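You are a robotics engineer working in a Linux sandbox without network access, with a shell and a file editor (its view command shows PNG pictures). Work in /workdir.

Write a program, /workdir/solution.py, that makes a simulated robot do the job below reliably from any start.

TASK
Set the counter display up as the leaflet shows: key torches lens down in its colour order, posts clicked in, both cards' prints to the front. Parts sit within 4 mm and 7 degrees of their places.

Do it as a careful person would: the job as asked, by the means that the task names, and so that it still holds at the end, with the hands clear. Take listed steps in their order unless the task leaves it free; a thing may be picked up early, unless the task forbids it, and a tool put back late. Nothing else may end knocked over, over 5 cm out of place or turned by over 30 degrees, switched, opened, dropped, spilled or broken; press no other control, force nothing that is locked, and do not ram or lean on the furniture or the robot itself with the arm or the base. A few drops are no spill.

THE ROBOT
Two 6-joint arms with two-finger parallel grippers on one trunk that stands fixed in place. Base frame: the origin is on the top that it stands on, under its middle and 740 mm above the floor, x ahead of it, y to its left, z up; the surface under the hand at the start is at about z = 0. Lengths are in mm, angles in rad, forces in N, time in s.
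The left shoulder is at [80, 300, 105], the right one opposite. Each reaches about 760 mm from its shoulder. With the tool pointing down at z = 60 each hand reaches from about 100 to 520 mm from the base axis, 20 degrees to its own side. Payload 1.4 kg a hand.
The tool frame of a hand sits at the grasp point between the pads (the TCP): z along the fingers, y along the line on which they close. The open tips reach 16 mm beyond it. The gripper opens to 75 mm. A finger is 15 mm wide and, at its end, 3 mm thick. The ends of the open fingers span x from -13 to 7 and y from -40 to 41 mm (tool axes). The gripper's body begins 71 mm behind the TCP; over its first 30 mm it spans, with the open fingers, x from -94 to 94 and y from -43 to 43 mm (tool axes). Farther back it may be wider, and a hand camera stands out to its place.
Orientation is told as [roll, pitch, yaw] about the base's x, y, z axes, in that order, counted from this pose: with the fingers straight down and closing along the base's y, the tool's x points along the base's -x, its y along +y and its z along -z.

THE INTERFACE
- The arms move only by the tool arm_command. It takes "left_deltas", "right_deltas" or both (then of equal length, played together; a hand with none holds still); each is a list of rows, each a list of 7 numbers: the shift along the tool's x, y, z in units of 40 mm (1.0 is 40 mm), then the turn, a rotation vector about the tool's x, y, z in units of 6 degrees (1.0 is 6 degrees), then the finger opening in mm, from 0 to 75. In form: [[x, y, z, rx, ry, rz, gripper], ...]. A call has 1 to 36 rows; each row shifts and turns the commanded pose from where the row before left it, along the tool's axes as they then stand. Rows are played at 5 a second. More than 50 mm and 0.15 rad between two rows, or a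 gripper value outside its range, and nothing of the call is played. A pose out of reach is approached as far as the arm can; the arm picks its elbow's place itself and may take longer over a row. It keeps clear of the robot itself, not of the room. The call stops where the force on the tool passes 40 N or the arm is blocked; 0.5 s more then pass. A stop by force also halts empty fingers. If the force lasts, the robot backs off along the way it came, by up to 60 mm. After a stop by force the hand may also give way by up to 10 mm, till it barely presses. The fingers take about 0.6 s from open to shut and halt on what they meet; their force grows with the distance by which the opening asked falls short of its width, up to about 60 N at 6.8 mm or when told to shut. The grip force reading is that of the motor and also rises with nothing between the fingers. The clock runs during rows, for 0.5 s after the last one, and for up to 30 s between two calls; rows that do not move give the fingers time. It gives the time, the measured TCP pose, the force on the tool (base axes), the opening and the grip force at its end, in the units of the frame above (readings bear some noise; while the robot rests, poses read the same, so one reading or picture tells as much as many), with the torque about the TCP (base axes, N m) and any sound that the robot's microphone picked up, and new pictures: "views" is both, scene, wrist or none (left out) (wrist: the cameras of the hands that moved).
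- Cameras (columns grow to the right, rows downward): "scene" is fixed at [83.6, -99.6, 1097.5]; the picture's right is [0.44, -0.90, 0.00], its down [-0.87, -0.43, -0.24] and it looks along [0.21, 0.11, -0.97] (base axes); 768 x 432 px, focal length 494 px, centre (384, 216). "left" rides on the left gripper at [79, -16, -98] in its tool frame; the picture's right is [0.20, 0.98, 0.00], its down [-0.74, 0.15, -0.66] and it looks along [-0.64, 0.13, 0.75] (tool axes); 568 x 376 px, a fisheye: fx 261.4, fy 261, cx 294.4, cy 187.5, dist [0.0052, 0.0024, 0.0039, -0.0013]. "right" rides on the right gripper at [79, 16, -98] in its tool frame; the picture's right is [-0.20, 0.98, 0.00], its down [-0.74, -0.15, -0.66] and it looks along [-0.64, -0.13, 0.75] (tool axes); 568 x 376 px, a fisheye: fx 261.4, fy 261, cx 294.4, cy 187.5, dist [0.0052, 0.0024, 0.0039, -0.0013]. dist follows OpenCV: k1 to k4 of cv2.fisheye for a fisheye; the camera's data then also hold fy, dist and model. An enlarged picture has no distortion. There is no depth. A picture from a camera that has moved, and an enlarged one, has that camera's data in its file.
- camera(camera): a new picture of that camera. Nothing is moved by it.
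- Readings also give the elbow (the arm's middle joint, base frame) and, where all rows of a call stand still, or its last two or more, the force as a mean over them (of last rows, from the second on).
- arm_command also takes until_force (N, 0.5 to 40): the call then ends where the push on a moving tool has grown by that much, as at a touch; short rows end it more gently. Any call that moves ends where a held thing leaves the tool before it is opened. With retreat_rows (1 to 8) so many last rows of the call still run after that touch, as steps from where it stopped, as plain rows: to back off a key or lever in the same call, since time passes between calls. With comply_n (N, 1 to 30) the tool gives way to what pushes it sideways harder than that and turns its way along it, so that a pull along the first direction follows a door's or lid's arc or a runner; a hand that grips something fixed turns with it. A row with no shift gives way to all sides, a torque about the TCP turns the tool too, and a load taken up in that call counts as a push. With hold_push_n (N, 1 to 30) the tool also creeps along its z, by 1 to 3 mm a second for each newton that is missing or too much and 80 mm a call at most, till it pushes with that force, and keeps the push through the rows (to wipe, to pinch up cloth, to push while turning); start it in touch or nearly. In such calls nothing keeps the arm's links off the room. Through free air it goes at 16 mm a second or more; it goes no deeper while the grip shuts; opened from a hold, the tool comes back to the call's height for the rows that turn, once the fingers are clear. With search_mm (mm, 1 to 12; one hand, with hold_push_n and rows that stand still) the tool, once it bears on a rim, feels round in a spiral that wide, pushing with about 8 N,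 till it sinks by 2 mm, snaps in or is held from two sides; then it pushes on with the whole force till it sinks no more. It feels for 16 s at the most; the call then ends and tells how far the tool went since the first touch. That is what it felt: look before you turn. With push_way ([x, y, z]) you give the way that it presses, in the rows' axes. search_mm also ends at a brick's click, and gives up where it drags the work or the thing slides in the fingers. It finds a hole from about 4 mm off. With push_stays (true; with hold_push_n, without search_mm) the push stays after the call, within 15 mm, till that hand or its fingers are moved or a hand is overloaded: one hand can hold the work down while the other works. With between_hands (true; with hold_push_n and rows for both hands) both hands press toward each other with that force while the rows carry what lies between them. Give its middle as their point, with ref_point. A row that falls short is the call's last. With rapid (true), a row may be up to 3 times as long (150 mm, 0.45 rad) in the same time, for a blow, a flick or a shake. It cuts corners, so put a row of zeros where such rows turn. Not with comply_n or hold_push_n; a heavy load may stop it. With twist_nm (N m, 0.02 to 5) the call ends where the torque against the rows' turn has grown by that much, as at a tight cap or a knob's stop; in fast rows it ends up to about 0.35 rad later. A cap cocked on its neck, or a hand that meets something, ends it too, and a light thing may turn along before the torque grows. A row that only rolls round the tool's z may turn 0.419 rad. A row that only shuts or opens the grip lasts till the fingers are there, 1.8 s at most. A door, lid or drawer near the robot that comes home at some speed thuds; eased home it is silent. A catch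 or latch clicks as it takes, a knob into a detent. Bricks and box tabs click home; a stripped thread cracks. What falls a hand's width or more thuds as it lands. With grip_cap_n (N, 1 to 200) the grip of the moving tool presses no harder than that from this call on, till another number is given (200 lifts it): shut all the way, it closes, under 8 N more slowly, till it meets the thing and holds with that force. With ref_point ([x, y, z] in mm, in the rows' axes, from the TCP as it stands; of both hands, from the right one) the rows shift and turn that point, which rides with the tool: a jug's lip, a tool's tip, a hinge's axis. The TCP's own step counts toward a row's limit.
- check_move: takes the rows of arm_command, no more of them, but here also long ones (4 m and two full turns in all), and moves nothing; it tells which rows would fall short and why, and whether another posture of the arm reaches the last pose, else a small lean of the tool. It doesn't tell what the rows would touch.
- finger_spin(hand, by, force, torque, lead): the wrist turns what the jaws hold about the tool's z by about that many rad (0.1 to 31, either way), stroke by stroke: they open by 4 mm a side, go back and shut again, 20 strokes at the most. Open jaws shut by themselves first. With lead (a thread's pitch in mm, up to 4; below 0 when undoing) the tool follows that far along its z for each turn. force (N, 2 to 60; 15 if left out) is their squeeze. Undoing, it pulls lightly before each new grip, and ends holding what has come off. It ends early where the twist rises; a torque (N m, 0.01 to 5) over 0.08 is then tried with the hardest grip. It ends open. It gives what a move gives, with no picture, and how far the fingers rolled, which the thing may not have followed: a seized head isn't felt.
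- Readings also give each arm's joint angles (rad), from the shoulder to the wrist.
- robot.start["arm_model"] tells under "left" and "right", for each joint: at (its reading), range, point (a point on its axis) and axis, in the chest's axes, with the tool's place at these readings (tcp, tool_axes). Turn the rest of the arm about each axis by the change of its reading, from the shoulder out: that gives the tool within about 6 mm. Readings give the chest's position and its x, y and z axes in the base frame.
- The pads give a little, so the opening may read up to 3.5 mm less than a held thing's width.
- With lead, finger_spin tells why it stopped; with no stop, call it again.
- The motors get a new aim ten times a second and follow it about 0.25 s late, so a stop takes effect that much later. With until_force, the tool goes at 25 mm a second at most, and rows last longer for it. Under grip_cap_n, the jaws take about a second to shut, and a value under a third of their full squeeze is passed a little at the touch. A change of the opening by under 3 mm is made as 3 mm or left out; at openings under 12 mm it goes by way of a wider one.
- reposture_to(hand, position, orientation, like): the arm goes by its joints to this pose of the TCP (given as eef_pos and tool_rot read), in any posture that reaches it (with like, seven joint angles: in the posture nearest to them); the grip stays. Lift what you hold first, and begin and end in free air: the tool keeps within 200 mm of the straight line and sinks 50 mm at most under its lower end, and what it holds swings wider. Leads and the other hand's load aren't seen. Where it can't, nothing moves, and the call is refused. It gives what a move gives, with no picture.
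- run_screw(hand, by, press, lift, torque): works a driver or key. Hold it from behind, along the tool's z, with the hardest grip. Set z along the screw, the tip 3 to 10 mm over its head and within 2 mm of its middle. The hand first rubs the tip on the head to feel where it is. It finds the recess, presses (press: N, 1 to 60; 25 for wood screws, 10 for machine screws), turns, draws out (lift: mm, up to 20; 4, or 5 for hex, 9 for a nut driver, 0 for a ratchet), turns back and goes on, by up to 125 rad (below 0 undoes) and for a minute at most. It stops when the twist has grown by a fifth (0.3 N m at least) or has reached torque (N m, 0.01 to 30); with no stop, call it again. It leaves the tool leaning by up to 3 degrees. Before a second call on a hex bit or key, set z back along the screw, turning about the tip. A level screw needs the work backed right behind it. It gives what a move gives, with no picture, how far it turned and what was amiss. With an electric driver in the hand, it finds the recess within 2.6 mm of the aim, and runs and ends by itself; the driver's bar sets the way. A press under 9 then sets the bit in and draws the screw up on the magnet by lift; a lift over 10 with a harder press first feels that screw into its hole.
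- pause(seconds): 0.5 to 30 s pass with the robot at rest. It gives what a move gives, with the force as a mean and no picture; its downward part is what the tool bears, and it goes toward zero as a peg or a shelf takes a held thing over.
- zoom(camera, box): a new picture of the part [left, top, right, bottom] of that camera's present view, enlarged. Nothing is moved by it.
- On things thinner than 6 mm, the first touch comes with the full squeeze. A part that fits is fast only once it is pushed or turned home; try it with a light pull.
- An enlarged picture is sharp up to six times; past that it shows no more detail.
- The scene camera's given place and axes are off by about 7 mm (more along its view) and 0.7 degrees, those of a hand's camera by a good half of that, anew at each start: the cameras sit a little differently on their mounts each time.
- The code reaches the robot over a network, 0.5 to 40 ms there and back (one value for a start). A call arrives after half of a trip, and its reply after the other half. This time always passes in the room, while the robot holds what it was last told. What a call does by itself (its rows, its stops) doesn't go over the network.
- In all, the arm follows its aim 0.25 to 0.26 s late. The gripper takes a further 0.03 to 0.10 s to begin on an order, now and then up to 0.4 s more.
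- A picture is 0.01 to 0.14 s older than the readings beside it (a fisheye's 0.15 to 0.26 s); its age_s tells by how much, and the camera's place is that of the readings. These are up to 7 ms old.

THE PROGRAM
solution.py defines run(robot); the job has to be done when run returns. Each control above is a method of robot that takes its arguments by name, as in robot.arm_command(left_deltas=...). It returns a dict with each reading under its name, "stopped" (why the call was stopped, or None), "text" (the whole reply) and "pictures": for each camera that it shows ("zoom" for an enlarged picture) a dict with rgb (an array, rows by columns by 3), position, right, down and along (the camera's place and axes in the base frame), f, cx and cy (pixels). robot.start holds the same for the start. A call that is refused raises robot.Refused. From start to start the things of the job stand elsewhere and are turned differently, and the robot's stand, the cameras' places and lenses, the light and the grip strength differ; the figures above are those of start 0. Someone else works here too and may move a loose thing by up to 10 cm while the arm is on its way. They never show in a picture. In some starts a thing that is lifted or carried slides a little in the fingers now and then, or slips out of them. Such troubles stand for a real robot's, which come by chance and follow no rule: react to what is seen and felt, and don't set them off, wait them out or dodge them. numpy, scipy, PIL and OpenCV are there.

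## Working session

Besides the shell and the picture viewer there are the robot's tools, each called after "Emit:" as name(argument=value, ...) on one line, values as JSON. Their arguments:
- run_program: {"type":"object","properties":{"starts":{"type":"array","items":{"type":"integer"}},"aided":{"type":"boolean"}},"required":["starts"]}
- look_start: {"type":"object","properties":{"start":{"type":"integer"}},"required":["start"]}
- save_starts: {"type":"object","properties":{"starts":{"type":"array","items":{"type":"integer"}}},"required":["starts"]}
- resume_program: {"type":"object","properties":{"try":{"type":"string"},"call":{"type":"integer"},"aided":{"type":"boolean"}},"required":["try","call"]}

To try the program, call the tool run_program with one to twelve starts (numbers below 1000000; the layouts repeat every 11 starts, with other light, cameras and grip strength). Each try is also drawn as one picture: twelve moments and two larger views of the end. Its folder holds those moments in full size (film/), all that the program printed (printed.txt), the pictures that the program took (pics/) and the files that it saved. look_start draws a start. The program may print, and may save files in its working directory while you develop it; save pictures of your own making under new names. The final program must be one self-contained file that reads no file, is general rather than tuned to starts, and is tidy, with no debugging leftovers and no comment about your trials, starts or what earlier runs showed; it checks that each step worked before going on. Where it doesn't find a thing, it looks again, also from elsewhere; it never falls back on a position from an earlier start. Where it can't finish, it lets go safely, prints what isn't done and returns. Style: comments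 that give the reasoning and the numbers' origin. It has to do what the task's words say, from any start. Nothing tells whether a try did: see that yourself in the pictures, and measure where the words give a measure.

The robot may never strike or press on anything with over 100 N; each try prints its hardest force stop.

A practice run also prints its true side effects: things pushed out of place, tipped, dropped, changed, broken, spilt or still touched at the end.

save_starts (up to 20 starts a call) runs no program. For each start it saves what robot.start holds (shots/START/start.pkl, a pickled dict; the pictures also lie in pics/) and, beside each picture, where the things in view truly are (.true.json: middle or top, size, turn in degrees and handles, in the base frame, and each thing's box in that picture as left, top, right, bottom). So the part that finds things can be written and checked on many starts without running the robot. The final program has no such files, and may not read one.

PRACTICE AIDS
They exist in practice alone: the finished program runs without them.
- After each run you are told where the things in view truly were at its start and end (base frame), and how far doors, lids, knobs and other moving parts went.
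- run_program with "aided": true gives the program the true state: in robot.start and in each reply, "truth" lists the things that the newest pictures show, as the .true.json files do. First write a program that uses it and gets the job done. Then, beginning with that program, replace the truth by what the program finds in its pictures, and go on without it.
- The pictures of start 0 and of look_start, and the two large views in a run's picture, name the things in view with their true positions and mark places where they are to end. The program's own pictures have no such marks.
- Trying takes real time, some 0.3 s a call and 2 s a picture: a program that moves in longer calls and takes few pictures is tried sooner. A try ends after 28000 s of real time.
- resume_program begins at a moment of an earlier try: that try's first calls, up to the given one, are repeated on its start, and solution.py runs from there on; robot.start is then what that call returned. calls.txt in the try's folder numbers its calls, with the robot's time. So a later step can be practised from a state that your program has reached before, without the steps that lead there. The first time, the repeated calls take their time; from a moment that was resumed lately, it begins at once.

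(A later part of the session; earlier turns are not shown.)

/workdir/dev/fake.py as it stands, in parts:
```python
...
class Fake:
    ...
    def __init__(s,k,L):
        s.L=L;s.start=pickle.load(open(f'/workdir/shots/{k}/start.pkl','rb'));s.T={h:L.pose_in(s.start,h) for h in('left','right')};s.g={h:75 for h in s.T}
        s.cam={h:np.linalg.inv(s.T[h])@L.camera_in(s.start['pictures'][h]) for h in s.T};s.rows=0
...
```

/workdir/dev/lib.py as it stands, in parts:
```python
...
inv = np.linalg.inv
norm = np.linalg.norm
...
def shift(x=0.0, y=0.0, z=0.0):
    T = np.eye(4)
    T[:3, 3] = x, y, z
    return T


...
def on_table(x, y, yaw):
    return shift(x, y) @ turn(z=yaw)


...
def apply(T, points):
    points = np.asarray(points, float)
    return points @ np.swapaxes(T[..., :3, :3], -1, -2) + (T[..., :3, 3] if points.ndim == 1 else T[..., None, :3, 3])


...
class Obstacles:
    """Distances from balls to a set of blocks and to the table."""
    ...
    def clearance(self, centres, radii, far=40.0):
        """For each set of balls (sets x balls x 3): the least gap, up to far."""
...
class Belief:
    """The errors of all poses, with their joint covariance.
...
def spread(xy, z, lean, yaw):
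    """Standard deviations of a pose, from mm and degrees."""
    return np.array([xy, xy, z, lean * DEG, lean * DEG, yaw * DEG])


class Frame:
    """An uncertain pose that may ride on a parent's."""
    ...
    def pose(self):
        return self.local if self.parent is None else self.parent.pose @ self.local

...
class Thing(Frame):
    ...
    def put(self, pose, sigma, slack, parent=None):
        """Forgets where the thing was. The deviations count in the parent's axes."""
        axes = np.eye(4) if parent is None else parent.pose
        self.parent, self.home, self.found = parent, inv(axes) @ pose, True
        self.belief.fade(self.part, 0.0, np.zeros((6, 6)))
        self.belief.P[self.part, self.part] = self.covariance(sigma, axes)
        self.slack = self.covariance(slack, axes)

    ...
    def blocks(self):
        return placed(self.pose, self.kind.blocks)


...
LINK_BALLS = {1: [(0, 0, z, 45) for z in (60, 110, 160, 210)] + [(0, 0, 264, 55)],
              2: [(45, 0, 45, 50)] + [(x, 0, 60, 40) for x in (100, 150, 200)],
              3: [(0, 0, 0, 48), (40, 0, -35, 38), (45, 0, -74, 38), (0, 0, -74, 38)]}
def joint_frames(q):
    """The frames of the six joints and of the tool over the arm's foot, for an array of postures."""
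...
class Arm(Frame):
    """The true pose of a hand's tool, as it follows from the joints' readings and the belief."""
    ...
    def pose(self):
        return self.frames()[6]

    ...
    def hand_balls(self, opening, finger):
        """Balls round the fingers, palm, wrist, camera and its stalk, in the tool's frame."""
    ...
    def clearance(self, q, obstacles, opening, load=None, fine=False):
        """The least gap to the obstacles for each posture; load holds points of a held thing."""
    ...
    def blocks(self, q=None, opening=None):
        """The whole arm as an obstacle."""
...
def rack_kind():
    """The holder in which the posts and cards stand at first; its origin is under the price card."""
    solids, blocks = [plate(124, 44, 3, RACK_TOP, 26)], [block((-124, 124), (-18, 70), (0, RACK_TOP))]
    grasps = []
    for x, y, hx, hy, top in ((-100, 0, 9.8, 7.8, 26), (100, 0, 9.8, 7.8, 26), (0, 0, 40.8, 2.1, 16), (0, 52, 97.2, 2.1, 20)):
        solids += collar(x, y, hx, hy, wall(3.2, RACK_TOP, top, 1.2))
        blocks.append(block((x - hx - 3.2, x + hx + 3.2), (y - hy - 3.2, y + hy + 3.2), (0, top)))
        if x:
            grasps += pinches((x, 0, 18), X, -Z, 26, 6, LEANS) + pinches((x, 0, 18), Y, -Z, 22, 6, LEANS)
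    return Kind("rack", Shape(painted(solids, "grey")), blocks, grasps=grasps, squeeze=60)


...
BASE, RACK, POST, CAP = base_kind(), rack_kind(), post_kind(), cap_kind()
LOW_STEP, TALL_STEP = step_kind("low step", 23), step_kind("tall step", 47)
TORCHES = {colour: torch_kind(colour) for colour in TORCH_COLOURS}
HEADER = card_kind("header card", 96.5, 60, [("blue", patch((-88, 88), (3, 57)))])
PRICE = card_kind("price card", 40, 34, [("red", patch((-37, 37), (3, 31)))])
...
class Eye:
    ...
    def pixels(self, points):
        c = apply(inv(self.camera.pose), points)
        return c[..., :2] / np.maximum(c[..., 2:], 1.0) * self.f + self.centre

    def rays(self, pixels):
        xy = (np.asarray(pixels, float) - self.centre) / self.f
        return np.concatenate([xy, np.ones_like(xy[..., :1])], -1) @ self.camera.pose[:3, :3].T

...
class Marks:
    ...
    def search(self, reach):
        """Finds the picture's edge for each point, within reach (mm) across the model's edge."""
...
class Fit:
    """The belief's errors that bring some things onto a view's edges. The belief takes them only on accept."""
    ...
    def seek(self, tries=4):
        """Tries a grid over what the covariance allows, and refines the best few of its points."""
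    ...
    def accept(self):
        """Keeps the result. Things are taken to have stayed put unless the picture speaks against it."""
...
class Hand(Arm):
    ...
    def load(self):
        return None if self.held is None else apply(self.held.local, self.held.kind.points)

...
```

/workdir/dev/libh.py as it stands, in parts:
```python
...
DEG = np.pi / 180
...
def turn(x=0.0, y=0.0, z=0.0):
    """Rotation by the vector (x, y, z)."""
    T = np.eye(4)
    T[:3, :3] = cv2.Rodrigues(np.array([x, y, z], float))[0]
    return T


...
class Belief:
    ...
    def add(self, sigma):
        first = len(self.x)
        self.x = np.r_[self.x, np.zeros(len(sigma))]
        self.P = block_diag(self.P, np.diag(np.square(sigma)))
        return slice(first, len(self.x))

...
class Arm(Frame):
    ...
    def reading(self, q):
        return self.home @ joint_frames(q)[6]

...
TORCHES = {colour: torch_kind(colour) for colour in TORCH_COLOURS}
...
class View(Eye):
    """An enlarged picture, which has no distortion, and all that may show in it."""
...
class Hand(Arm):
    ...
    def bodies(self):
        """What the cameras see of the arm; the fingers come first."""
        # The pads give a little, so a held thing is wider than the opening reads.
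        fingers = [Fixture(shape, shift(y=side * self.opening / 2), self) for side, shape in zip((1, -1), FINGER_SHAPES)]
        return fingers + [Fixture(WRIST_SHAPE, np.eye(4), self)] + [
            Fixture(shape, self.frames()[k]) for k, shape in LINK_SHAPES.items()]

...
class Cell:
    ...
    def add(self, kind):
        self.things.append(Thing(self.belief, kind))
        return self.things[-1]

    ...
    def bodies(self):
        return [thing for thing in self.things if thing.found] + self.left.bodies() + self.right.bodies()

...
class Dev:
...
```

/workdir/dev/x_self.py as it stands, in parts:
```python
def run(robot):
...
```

```bash
cd /workdir; cut -c1-420 runs/011_start0/log.txt | tail -12; python3 - <<'E'
import pickle,re,collections
o=pickle.load(open('runs/011_start0/self.pkl','rb'));print(len(o))
C=collections.Counter(re.sub(r'[\d.]+','#',re.sub(r'(\d+, )+','',t))[:150] for q,t in o)
for k,v in C.most_common(12): print(v,k)
print([t for q,t in o if 'body' in t][:2])
E
```

```text
[0 c4 57s cpu3] 40 [ 1.25 -0.66  2.41  0.49  0.16  1.39] every row is in reach
[0 c4 57s cpu3] 25 [ 1.23 -0.61  2.43  0.43  0.17  1.4 ] every row is in reach
[0 c4 57s cpu3] 15 [ 1.22 -0.58  2.44  0.38  0.18  1.41] every row is in reach
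[0 c4 57s cpu3] 8 [ 1.21 -0.55  2.45  0.35  0.18  1.41] every row is in reach
[0 c4 57s cpu3] 4 [ 1.21 -0.54  2.45  0.33  0.18  1.41] every row is in reach
[0 c4 57s cpu3] 0 [ 1.21 -0.52  2.46  0.31  0.19  1.42] every row is in reach
[0 c4 57s cpu3] -4 [ 1.2  -0.51  2.46  0.29  0.19  1.42] every row is in reach
[0 c4 57s cpu3] -8 [ 1.2  -0.49  2.46  0.28  0.19  1.42] every row is in reach
500
431 every row is in reach
36 right hand would fall short: row # (row #: the arm would meet the robot's body; short by # mm and # rad; no clear posture reaches the last pose from h
16 right hand would fall short: row # (row #: the arm would meet the other arm; short by # mm and # rad; no clear posture reaches the last pose from here
10 right hand would fall short: row # (row #: the arm can't take that pose from this posture; short by # mm and # rad; another posture of the arm reaches
5 right hand would fall short: row # (row #: the arm would meet the robot's body; short by # mm and # rad; another posture of the arm reaches the last p
2 right hand would fall short: row # (row #: the arm would meet the other arm; short by # mm and # rad; another posture of the arm reaches the last pose
["right hand would fall short: row 10, 11, 12 (row 10: the arm would meet the robot's body; short by 19.0 mm and 0.052 rad; no clear posture reaches the last pose from here)", "right hand would fall short: row 11, 12 (row 11: the arm would meet the robot's body; short by 32.0 mm and 0.122 rad; no clear posture reaches the last pose from here)"]
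```

```bash
cd /workdir; cat > tmp/self.py <<'E'
import sys;sys.path.insert(0,'/workdir/dev')
from lib import *
import pickle,re,par
np.set_printoptions(precision=2,suppress=True,linewidth=200)
B=Belief();A={s:Arm(B,s,shift(60,y)) for s,y in(('left',300),('right',-300))}
for s,a in A.items(): a.camera=Frame(B,par.CAM[s],spread(4,4,.5,.5),a)
h=A['right'];o=pickle.load(open('/workdir/runs/011_start0/self.pkl','rb'))
def feat(q):
    F=[h.home@T for T in joint_frames(q)];b=h.hand_balls(75,h.COARSE);p=apply(F[6],b[:,:3]);r=b[:,3]
    L=np.vstack([np.c_[apply(F[k],np.array(v)[:,:3]),np.array(v)[:,3]] for k,v in LINK_BALLS.items()])
    allp=np.vstack([np.c_[p,r],L]);d=norm(allp[:,:2],axis=1)-allp[:,3];i=d.argmin()
    def seg(a,c):
        t=np.clip((p-a)@(c-a)/((c-a)@(c-a)),0,1);d=norm(p-a-t[:,None]*(c-a),axis=1)-r;return d.min(),d.argmin()
    col=seg(h.home[:3,3],h.home[:3,3]+[0,0,100]);up=seg(F[1][:3,3],F[2][:3,3]);fo=seg(apply(F[2],(45,0,60)),apply(F[2],(200,0,60)))
    other=h.clearance(q[None],Obstacles(A['left'].blocks(np.array([.5,-.45,1.9,1.1,0,0])),-1e3),75)[0]
    return d[i],allp[i,2],col[0],up[0],fo[0],other,i,col[1],up[1]
ok=[];bad=[]
for qs,t in o:
    m=re.search(r'\(row (\d+): the arm (would meet the \w+|can)',t);n=int(m[1])-1 if m else 12
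    ok+=[feat(q) for q in qs[max(0,n-3):n]]
    if m and m[2]!='can': bad.append((m[2][-5:],np.array(feat(qs[n])),qs[n],re.search(r'short by ([\d.]+)',t)[1]))
ok=np.array(ok)
print('ok minima: pole, column, upper, fore, other');print(np.sort(ok[:,[0,2,3,4,5]],0)[[0,2,5,10,20,40]])
for b in sorted(bad,key=lambda b:(b[0],b[1][0])): print(b[0],b[1].round().astype(int),b[2],b[3])
print(len(h.hand_balls(75,h.COARSE)))
E
python3 tmp/self.py
```

```text
ok minima: pole, column, upper, fore, other
[[-35.88  55.94  34.73  48.79  -4.66]
 [-29.8   63.32  40.04  51.22  -0.71]
 [-18.66  67.74  41.93  57.88  11.2 ]
 [ -6.33  70.88  45.57  61.66  15.26]
 [  3.16  76.75  50.    66.28  38.49]
 [ 14.27  84.58  56.34  71.78  40.  ]]
other [-22 364 404 293  94  -1  91  68  70] [ 1.68  0.12  1.7  -0.02 -1.46 -1.82] 18.0
other [-21 323 324 136  82   1  88  78  78] [ 1.74  0.81  0.98  1.41 -0.99  0.17] 56.0
other [-15 355 388 269 112 -20  88  78  78] [1.71 0.63 1.15 0.88 0.17 0.75] 81.0
other [  1 428 435 233  94  -6  89  27  77] [ 1.64  0.59  0.67  1.41 -0.14  1.37] 38.0
other [  1 332 343 235 111  -9  88  78  78] [1.63 0.7  1.2  0.93 0.04 0.35] 36.0
other [ 19 190 392 293 101 -17  91  77  77] [ 1.55  0.34  2.18 -1.23  0.17  0.68] 22.0
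other [ 26 475 496 322 122 -24  91  78  77] [ 1.54  0.3   1.02  0.22  0.29 -0.08] 79.0
other [ 26 321 395 201 101  -5  78  78  78] [ 1.49  0.48  0.93  0.99  0.76 -0.5 ] 60.0
other [ 37 381 421 273 116 -31  89  78  78] [ 1.52  0.58  1.03  0.7   0.16 -0.29] 56.0
other [ 45 398 502 295  94  11  90  77  77] [ 1.49  0.25  1.44 -0.93  1.1   0.07] 16.0
other [ 49 321 391 312 117 -18  88  78  78] [ 1.48  0.57  1.61 -0.03  0.69 -0.49] 80.0
other [ 53 310 471 292 100 -24  89  77  77] [ 1.46  0.42  1.76 -1.25 -0.07 -0.59] 15.0
other [ 63 216 372 224  73   4  78  78  78] [ 1.35  0.59  1.66 -1.52  1.19 -1.63] 38.0
other [ 63 388 515 298  99   4  89  77  77] [ 1.43  0.33  1.41 -1.04  0.78  0.49] 25.0
other [ 66 383 528 291  93  -7  89  77  77] [ 1.41  0.45  1.25 -1.06  1.02  0.5 ] 42.0
other [ 74 329 454 310 105 -13  91  77  77] [ 1.38  0.21  1.74 -0.63  0.96  0.87] 18.0
other [ 76 341 451 222  81 -34  87  78  78] [ 1.36  0.69  1.16 -0.57  1.22 -1.59] 82.0
other [ 78 288 403 214 103   0  78  78  78] [ 1.3   0.55  1.09  0.7   0.99 -0.7 ] 6.0
robot [-29 121 128 107  95  40  93  78  78] [ 1.79  0.17  2.49  0.1  -1.44  0.65] 37.0
robot [-14 422 554 276  85  40  89  68  77] [ 1.69  0.61  0.67 -1.3   1.02  1.39] 45.0
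robot [-12 656 563 296  98  40  68  77  77] [ 1.66  0.35  0.86 -1.07  0.79 -0.22] 55.0
robot [ -8 236 275 204 106  40  79  78  78] [ 1.58  0.12  1.86  0.69  0.87 -0.64] 40.0
robot [ -7 461 349 259 112  40  91  78  78] [ 1.68  0.07  1.36  0.87  0.05 -0.53] 25.0
robot [ -6 165 244 219 105  40  79  78  78] [ 1.54  0.1   2.33 -0.5   1.03 -0.76] 9.0
robot [ -5 599 534 313 113  40  77  77  77] [ 1.68 -0.03  1.    0.16  0.84  1.48] 32.0
robot [ -3 130 303 275 116  40  78  78  77] [ 1.58  0.01  2.    0.54 -0.51 -0.89] 38.0
robot [ -3 169 280 251 107  40  70  77  77] [ 1.4   0.    2.42 -0.27  1.05  1.14] 37.0
robot [ -2 413 302 242 106  40  92  78  78] [ 1.65 -0.04  1.78  0.17  1.09 -0.41] 48.0
robot [  5 217 143 100  92  40  93  78  78] [ 1.87 -0.15  2.3   0.81 -1.26  0.43] 25.0
robot [  7 169 299 222  89  40  47  55  78] [ 1.31  0.27  1.83  0.93  1.09 -1.16] 9.0
robot [  9 172 178 162 110  40  37  78  78] [ 1.4  -0.51  2.63 -0.3   0.95 -0.92] 57.0
robot [ 15  82 148 128 119  40   3  77  77] [ 1.46 -0.62  2.66  0.54  0.23 -1.77] 26.0
robot [ 17 682 523 325 119  40  53  78  77] [ 1.69 -0.13  0.94 -0.09  0.58 -0.66] 39.0
robot [ 20 440 330 281 101  40  78  77  77] [ 1.76 -0.58  2.36 -0.96  0.82  1.36] 20.0
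robot [ 23  90 170 155 110  40   7  78  78] [ 1.14 -0.01  2.5  -0.11  0.99 -0.14] 13.0
robot [ 44 696 517 324 116  40   3  77  77] [-0.76 -1.06  1.27 -0.54  0.48 -0.38] 65.0
robot [ 44 547 482 310 108  40  78  77  77] [-0.67 -1.07  1.56 -0.95  0.36 -1.56] 19.0
robot [ 45 145  72  36  85  40  70  78  78] [1.36 0.1  2.36 1.21 1.13 0.53] 34.0
robot [ 49 668 493 300 104  40   2  78  78] [-0.56 -0.79  1.09 -0.79  0.85 -1.1 ] 7.0
robot [ 58 659 528 306 107  40  78  77  77] [-0.72 -0.93  1.19 -1.05  0.08 -0.8 ] 59.0
robot [ 64 523 469 295 116  40  78  78  78] [-0.61 -1.06  1.08 -0.07  0.74 -0.99] 49.0
robot [ 75 713 534 304 102  40   0  70  77] [-0.54 -0.76  0.78  0.03  1.24  1.63] 7.0
robot [ 80 136  66  46 101  40  29  78  78] [ 1.24 -0.88  2.49  0.91  0.88  0.81] 17.0
robot [ 86 476 433 207  55  40  29  78  78] [-0.48 -1.15  0.97  0.63  1.48 -1.37] 48.0
robot [102 121  74  55  85  40   2  77  77] [ 0.51 -0.54  2.83  0.95  1.14 -1.18] 24.0
robot [132 140  62  35  95  40   1  78  78] [ 0.69 -0.53  2.32  1.17  0.79  0.51] 16.0
robot [172 288  50  30  93  40  93  78  78] [ 1.54 -1.07  2.5   1.15 -0.9  -0.84] 10.0
robot [188 324  66  51  93  40  86  76  77] [-0.51 -0.59  2.77  1.11 -0.96  0.69] 23.0
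robot [190 310  59  35 101  40  86  78  78] [-0.46 -0.68  2.37  1.19  0.29  0.55] 11.0
robot [191  88  62  44  94  40  31  49  49] [ 0.16 -0.27  2.46  1.34  0.5  -1.47] 10.0
robot [194 219  81  75  82  40  91  78  78] [ 0.88  0.08  2.36  1.35 -1.08 -1.32] 1.0
robot [195 340  64  36  96  40  86  78  78] [-0.54 -0.47  2.33  1.26  0.51  0.69] 4.0
robot [207 260  53  39 100  40  86  78  78] [-0.36 -0.94  2.59  0.69 -1.1  -0.01] 12.0
robot [208 310  70  33  84  40  86  78  78] [-0.34 -0.68  2.26  1.36 -0.99 -0.38] 6.0
robot [208 104  61  51  89  40   2  55  55] [-0.12  0.09  2.52  1.33  0.82 -0.11] 6.0
robot [210 137  59  33  87  40   3  78  78] [ 0.06 -0.28  2.32  1.26  1.01  0.77] 11.0
robot [229 350  50  32 100  40  86  78  78] [-0.22 -0.38  2.47  0.92  0.91  0.37] 15.0
robot [256  54  85  31  87  40  31  55  78] [-0.39  0.14  2.49  1.27  0.97  0.19] 4.0
robot [259 343  48  29 100  40  89  78  78] [ 0.42 -0.47  2.4   1.1  -0.65 -0.41] 11.0
82
```

```bash
cd /workdir; cat > dev/snap.py <<'E'
"""load a snapshot of the belief with its picture"""
import sys,os,re,pickle;sys.path.insert(0,'/workdir/dev')
import libh as L
from libh import *
from fake import Fake
def kinds(): 
    K={}
    for v in list(vars(L).values())+list(L.TORCHES.values()):
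        if isinstance(v,L.Kind): K[v.name]=v
    return K
def load(path):
    d=pickle.load(open(path,'rb'));run=os.path.dirname(os.path.dirname(os.path.abspath(path)))
    f=run+'/start.pkl'
    if not os.path.exists(f): f='/workdir/shots/%s/start.pkl'%run.split('start')[-1]
    r=Fake(f,L);c=Cell(r);K=kinds();Dev.cell=c;Dev.truth=d['truth']
    for name,found,home,slack,parent in d['things']:
        t=c.add(K[name]);t.found,t.home,t.slack=found,home,slack
    for t,(*_,parent) in zip(c.things,d['things']): t.parent=c.hands[parent] if isinstance(parent,str) else None if parent is None else c.things[parent]
    c.belief.x,c.belief.P=d['x'],d['P'];c.scene_camera.home=d['scene'];c.side_wall=d['wall'];c.surveyed=d.get('surveyed',False);c.far_left=d.get('far_left',900)
    for k,(q,lev,op,cam,aim,held) in d['hands'].items():
        h=c.hands[k];h.q,h.levers,h.opening,h.camera.home,h.aim=q,lev,op,cam,aim;h.held=None if held is None else c.things[held]
        r.T[k]=h.reading(q);r.g[k]=op
    pic=dict(d['picture'],rgb=cv2.imdecode(d['png'],1));Dev.picture=pic;Dev.cam=d['cam']
    return c,View(pic,c.scene_camera if d['cam']=='scene' else c.hands[d['cam']].camera,c.bodies())
def true_pose(name,k=0):
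    t=[t for t in Dev.truth if t['name']==name][k];return shift(*t['centre'][:2],t['foot_top_z'][0])@turn(z=t['yaw']*DEG)
E
sed -i "s|s.start=pickle.load(open(f'/workdir/shots/{k}/start.pkl','rb'))|s.start=pickle.load(open(k if isinstance(k,str) else f'/workdir/shots/{k}/start.pkl','rb'))|" dev/fake.py
python3 - <<'E'
import cv2
a=cv2.imread('/workdir/runs/010_start10/pics/014_zoom.png');a=cv2.resize(a[15:300,30:720],None,fx=2.2,fy=2.2,interpolation=cv2.INTER_CUBIC);cv2.imwrite('/workdir/dev/v.png',a)
E
ls runs/010_start3/pics runs/010_start9/pics | tr '\n' ' '
```

```text
runs/010_start3/pics: 000_left.json 000_left.png 000_right.json 000_right.png 000_scene.json 000_scene.png 003_zoom.json 003_zoom.png 008_zoom.json 008_zoom.png 010_zoom.json 010_zoom.png 011_zoom.json 011_zoom.png 013_zoom.json 013_zoom.png 014_zoom.json 014_zoom.png 015_zoom.json 015_zoom.png 016_zoom.json 016_zoom.png 017_zoom.json 017_zoom.png 018_zoom.json 018_zoom.png 020_zoom.json 020_zoom.png 023_zoom.json 023_zoom.png 025_zoom.json 025_zoom.png 028_zoom.json 028_zoom.png 030_zoom.json 030_zoom.png  runs/010_start9/pics: 000_left.json 000_left.png 000_right.json 000_right.png 000_scene.json 000_scene.png 003_zoom.json 003_zoom.png 008_zoom.json 008_zoom.png 010_zoom.json 010_zoom.png 011_zoom.json 011_zoom.png 012_zoom.json 012_zoom.png 013_zoom.json 013_zoom.png 014_zoom.json 014_zoom.png 015_zoom.json 015_zoom.png 016_zoom.json 016_zoom.png 017_zoom.json 017_zoom.png 020_zoom.json 020_zoom.png 022_zoom.json 022_zoom.png 025_zoom.json 025_zoom.png 027_zoom.json 027_zoom.png 030_zoom.json 030_zoom.png 
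```

View /workdir/dev/v.png

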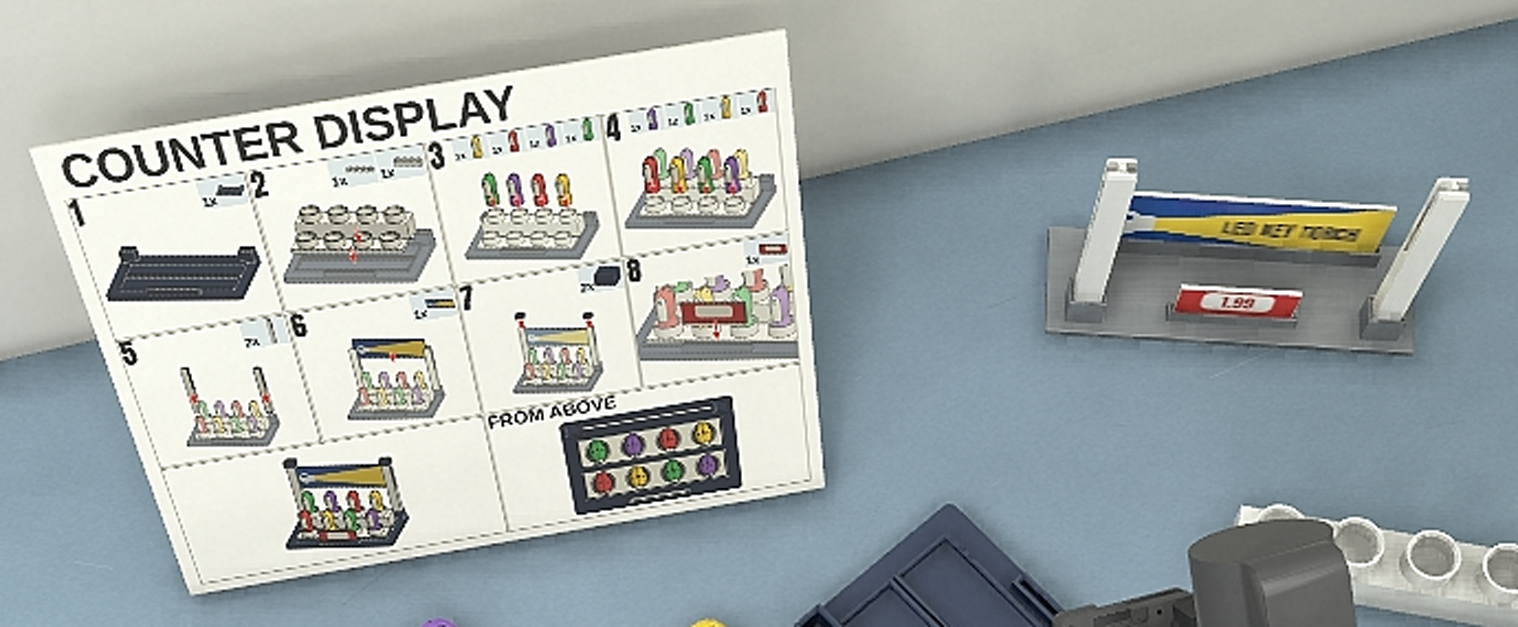

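```bash
cd /workdir/tmp; cat > leaf.py <<'E'
import sys;sys.path.insert(0,'/workdir/dev')
from snap import *
from scipy.optimize import least_squares
c,v=load('/workdir/runs/010_start10/snap/006.pkl')
tiny=spread(.4,.01,.01,.3);ts=[]
for K,name,loc in((BASE,'display base',np.eye(4)),(TALL_STEP,'tall step',np.eye(4)),(RACK,'price card',shift(z=-6)),(POST,'price card',shift(100)),(POST,'price card',shift(-100)),(HEADER,'header card',np.eye(4)),(PRICE,'price card',np.eye(4)),(CAP,'post cap',np.eye(4))):
    t=c.add(K);t.put(true_pose(name)@loc,tiny,tiny);ts.append(t)
v.scene=c.bodies();f=Fit(v,ts[:-1],c.belief.P).seek();f.accept();print(f.match,c.belief.x[c.scene_camera.part])
px=lambda p:(np.array(p,float)+.5)/2.2-.5+[30,15]
Q=px([(30,148),(786,28),(827,487),(190,595)])
def model(p): return on_table(*p[:3])@turn(x=-p[3])
def res(p): return (v.pixels(apply(model(p),[(-p[4]/2,0,p[5]),(p[4]/2,0,p[5]),(p[4]/2,0,0),(-p[4]/2,0,0)]))-Q).ravel()
r=least_squares(res,[500,-50,-1.57,.4,420,300]);p=r.x;print(p[:2],p[2:4]/DEG,p[4:],r.fun)
M=inv(model(p));e=apply(M,v.camera.pose[:3,3]);d=v.rays(px([(559,424),(731,395),(742,488),(577,515),(597,451),(633,445),(669,439),(704,433),(603,483),(638,477),(673,471),(707,465)]))@M[:3,:3].T
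print((e-d*(e[1]/d[:,1:2]))[:,[0,2]])
E
python3 leaf.py; cp look/001.jpg ../dev/v.jpg
```

```text
0.7520049352251696 [-0.66 -1.1   1.87  0.   -0.   -0.  ]
[526.49   0.96] [-94.15  31.22] [423.28 300.33] [ 0.06 -0.15  0.17  0.11 -0.21 -0.23 -0.05  0.27]
[[ 45.15  78.79]
 [155.77  78.83]
 [155.59   9.84]
 [ 45.64  10.75]
 [ 65.82  55.16]
 [ 89.22  55.1 ]
 [112.66  55.03]
 [135.51  55.09]
 [ 66.05  31.21]
 [ 89.1   31.24]
 [112.19  31.27]
 [134.69  31.43]]
```

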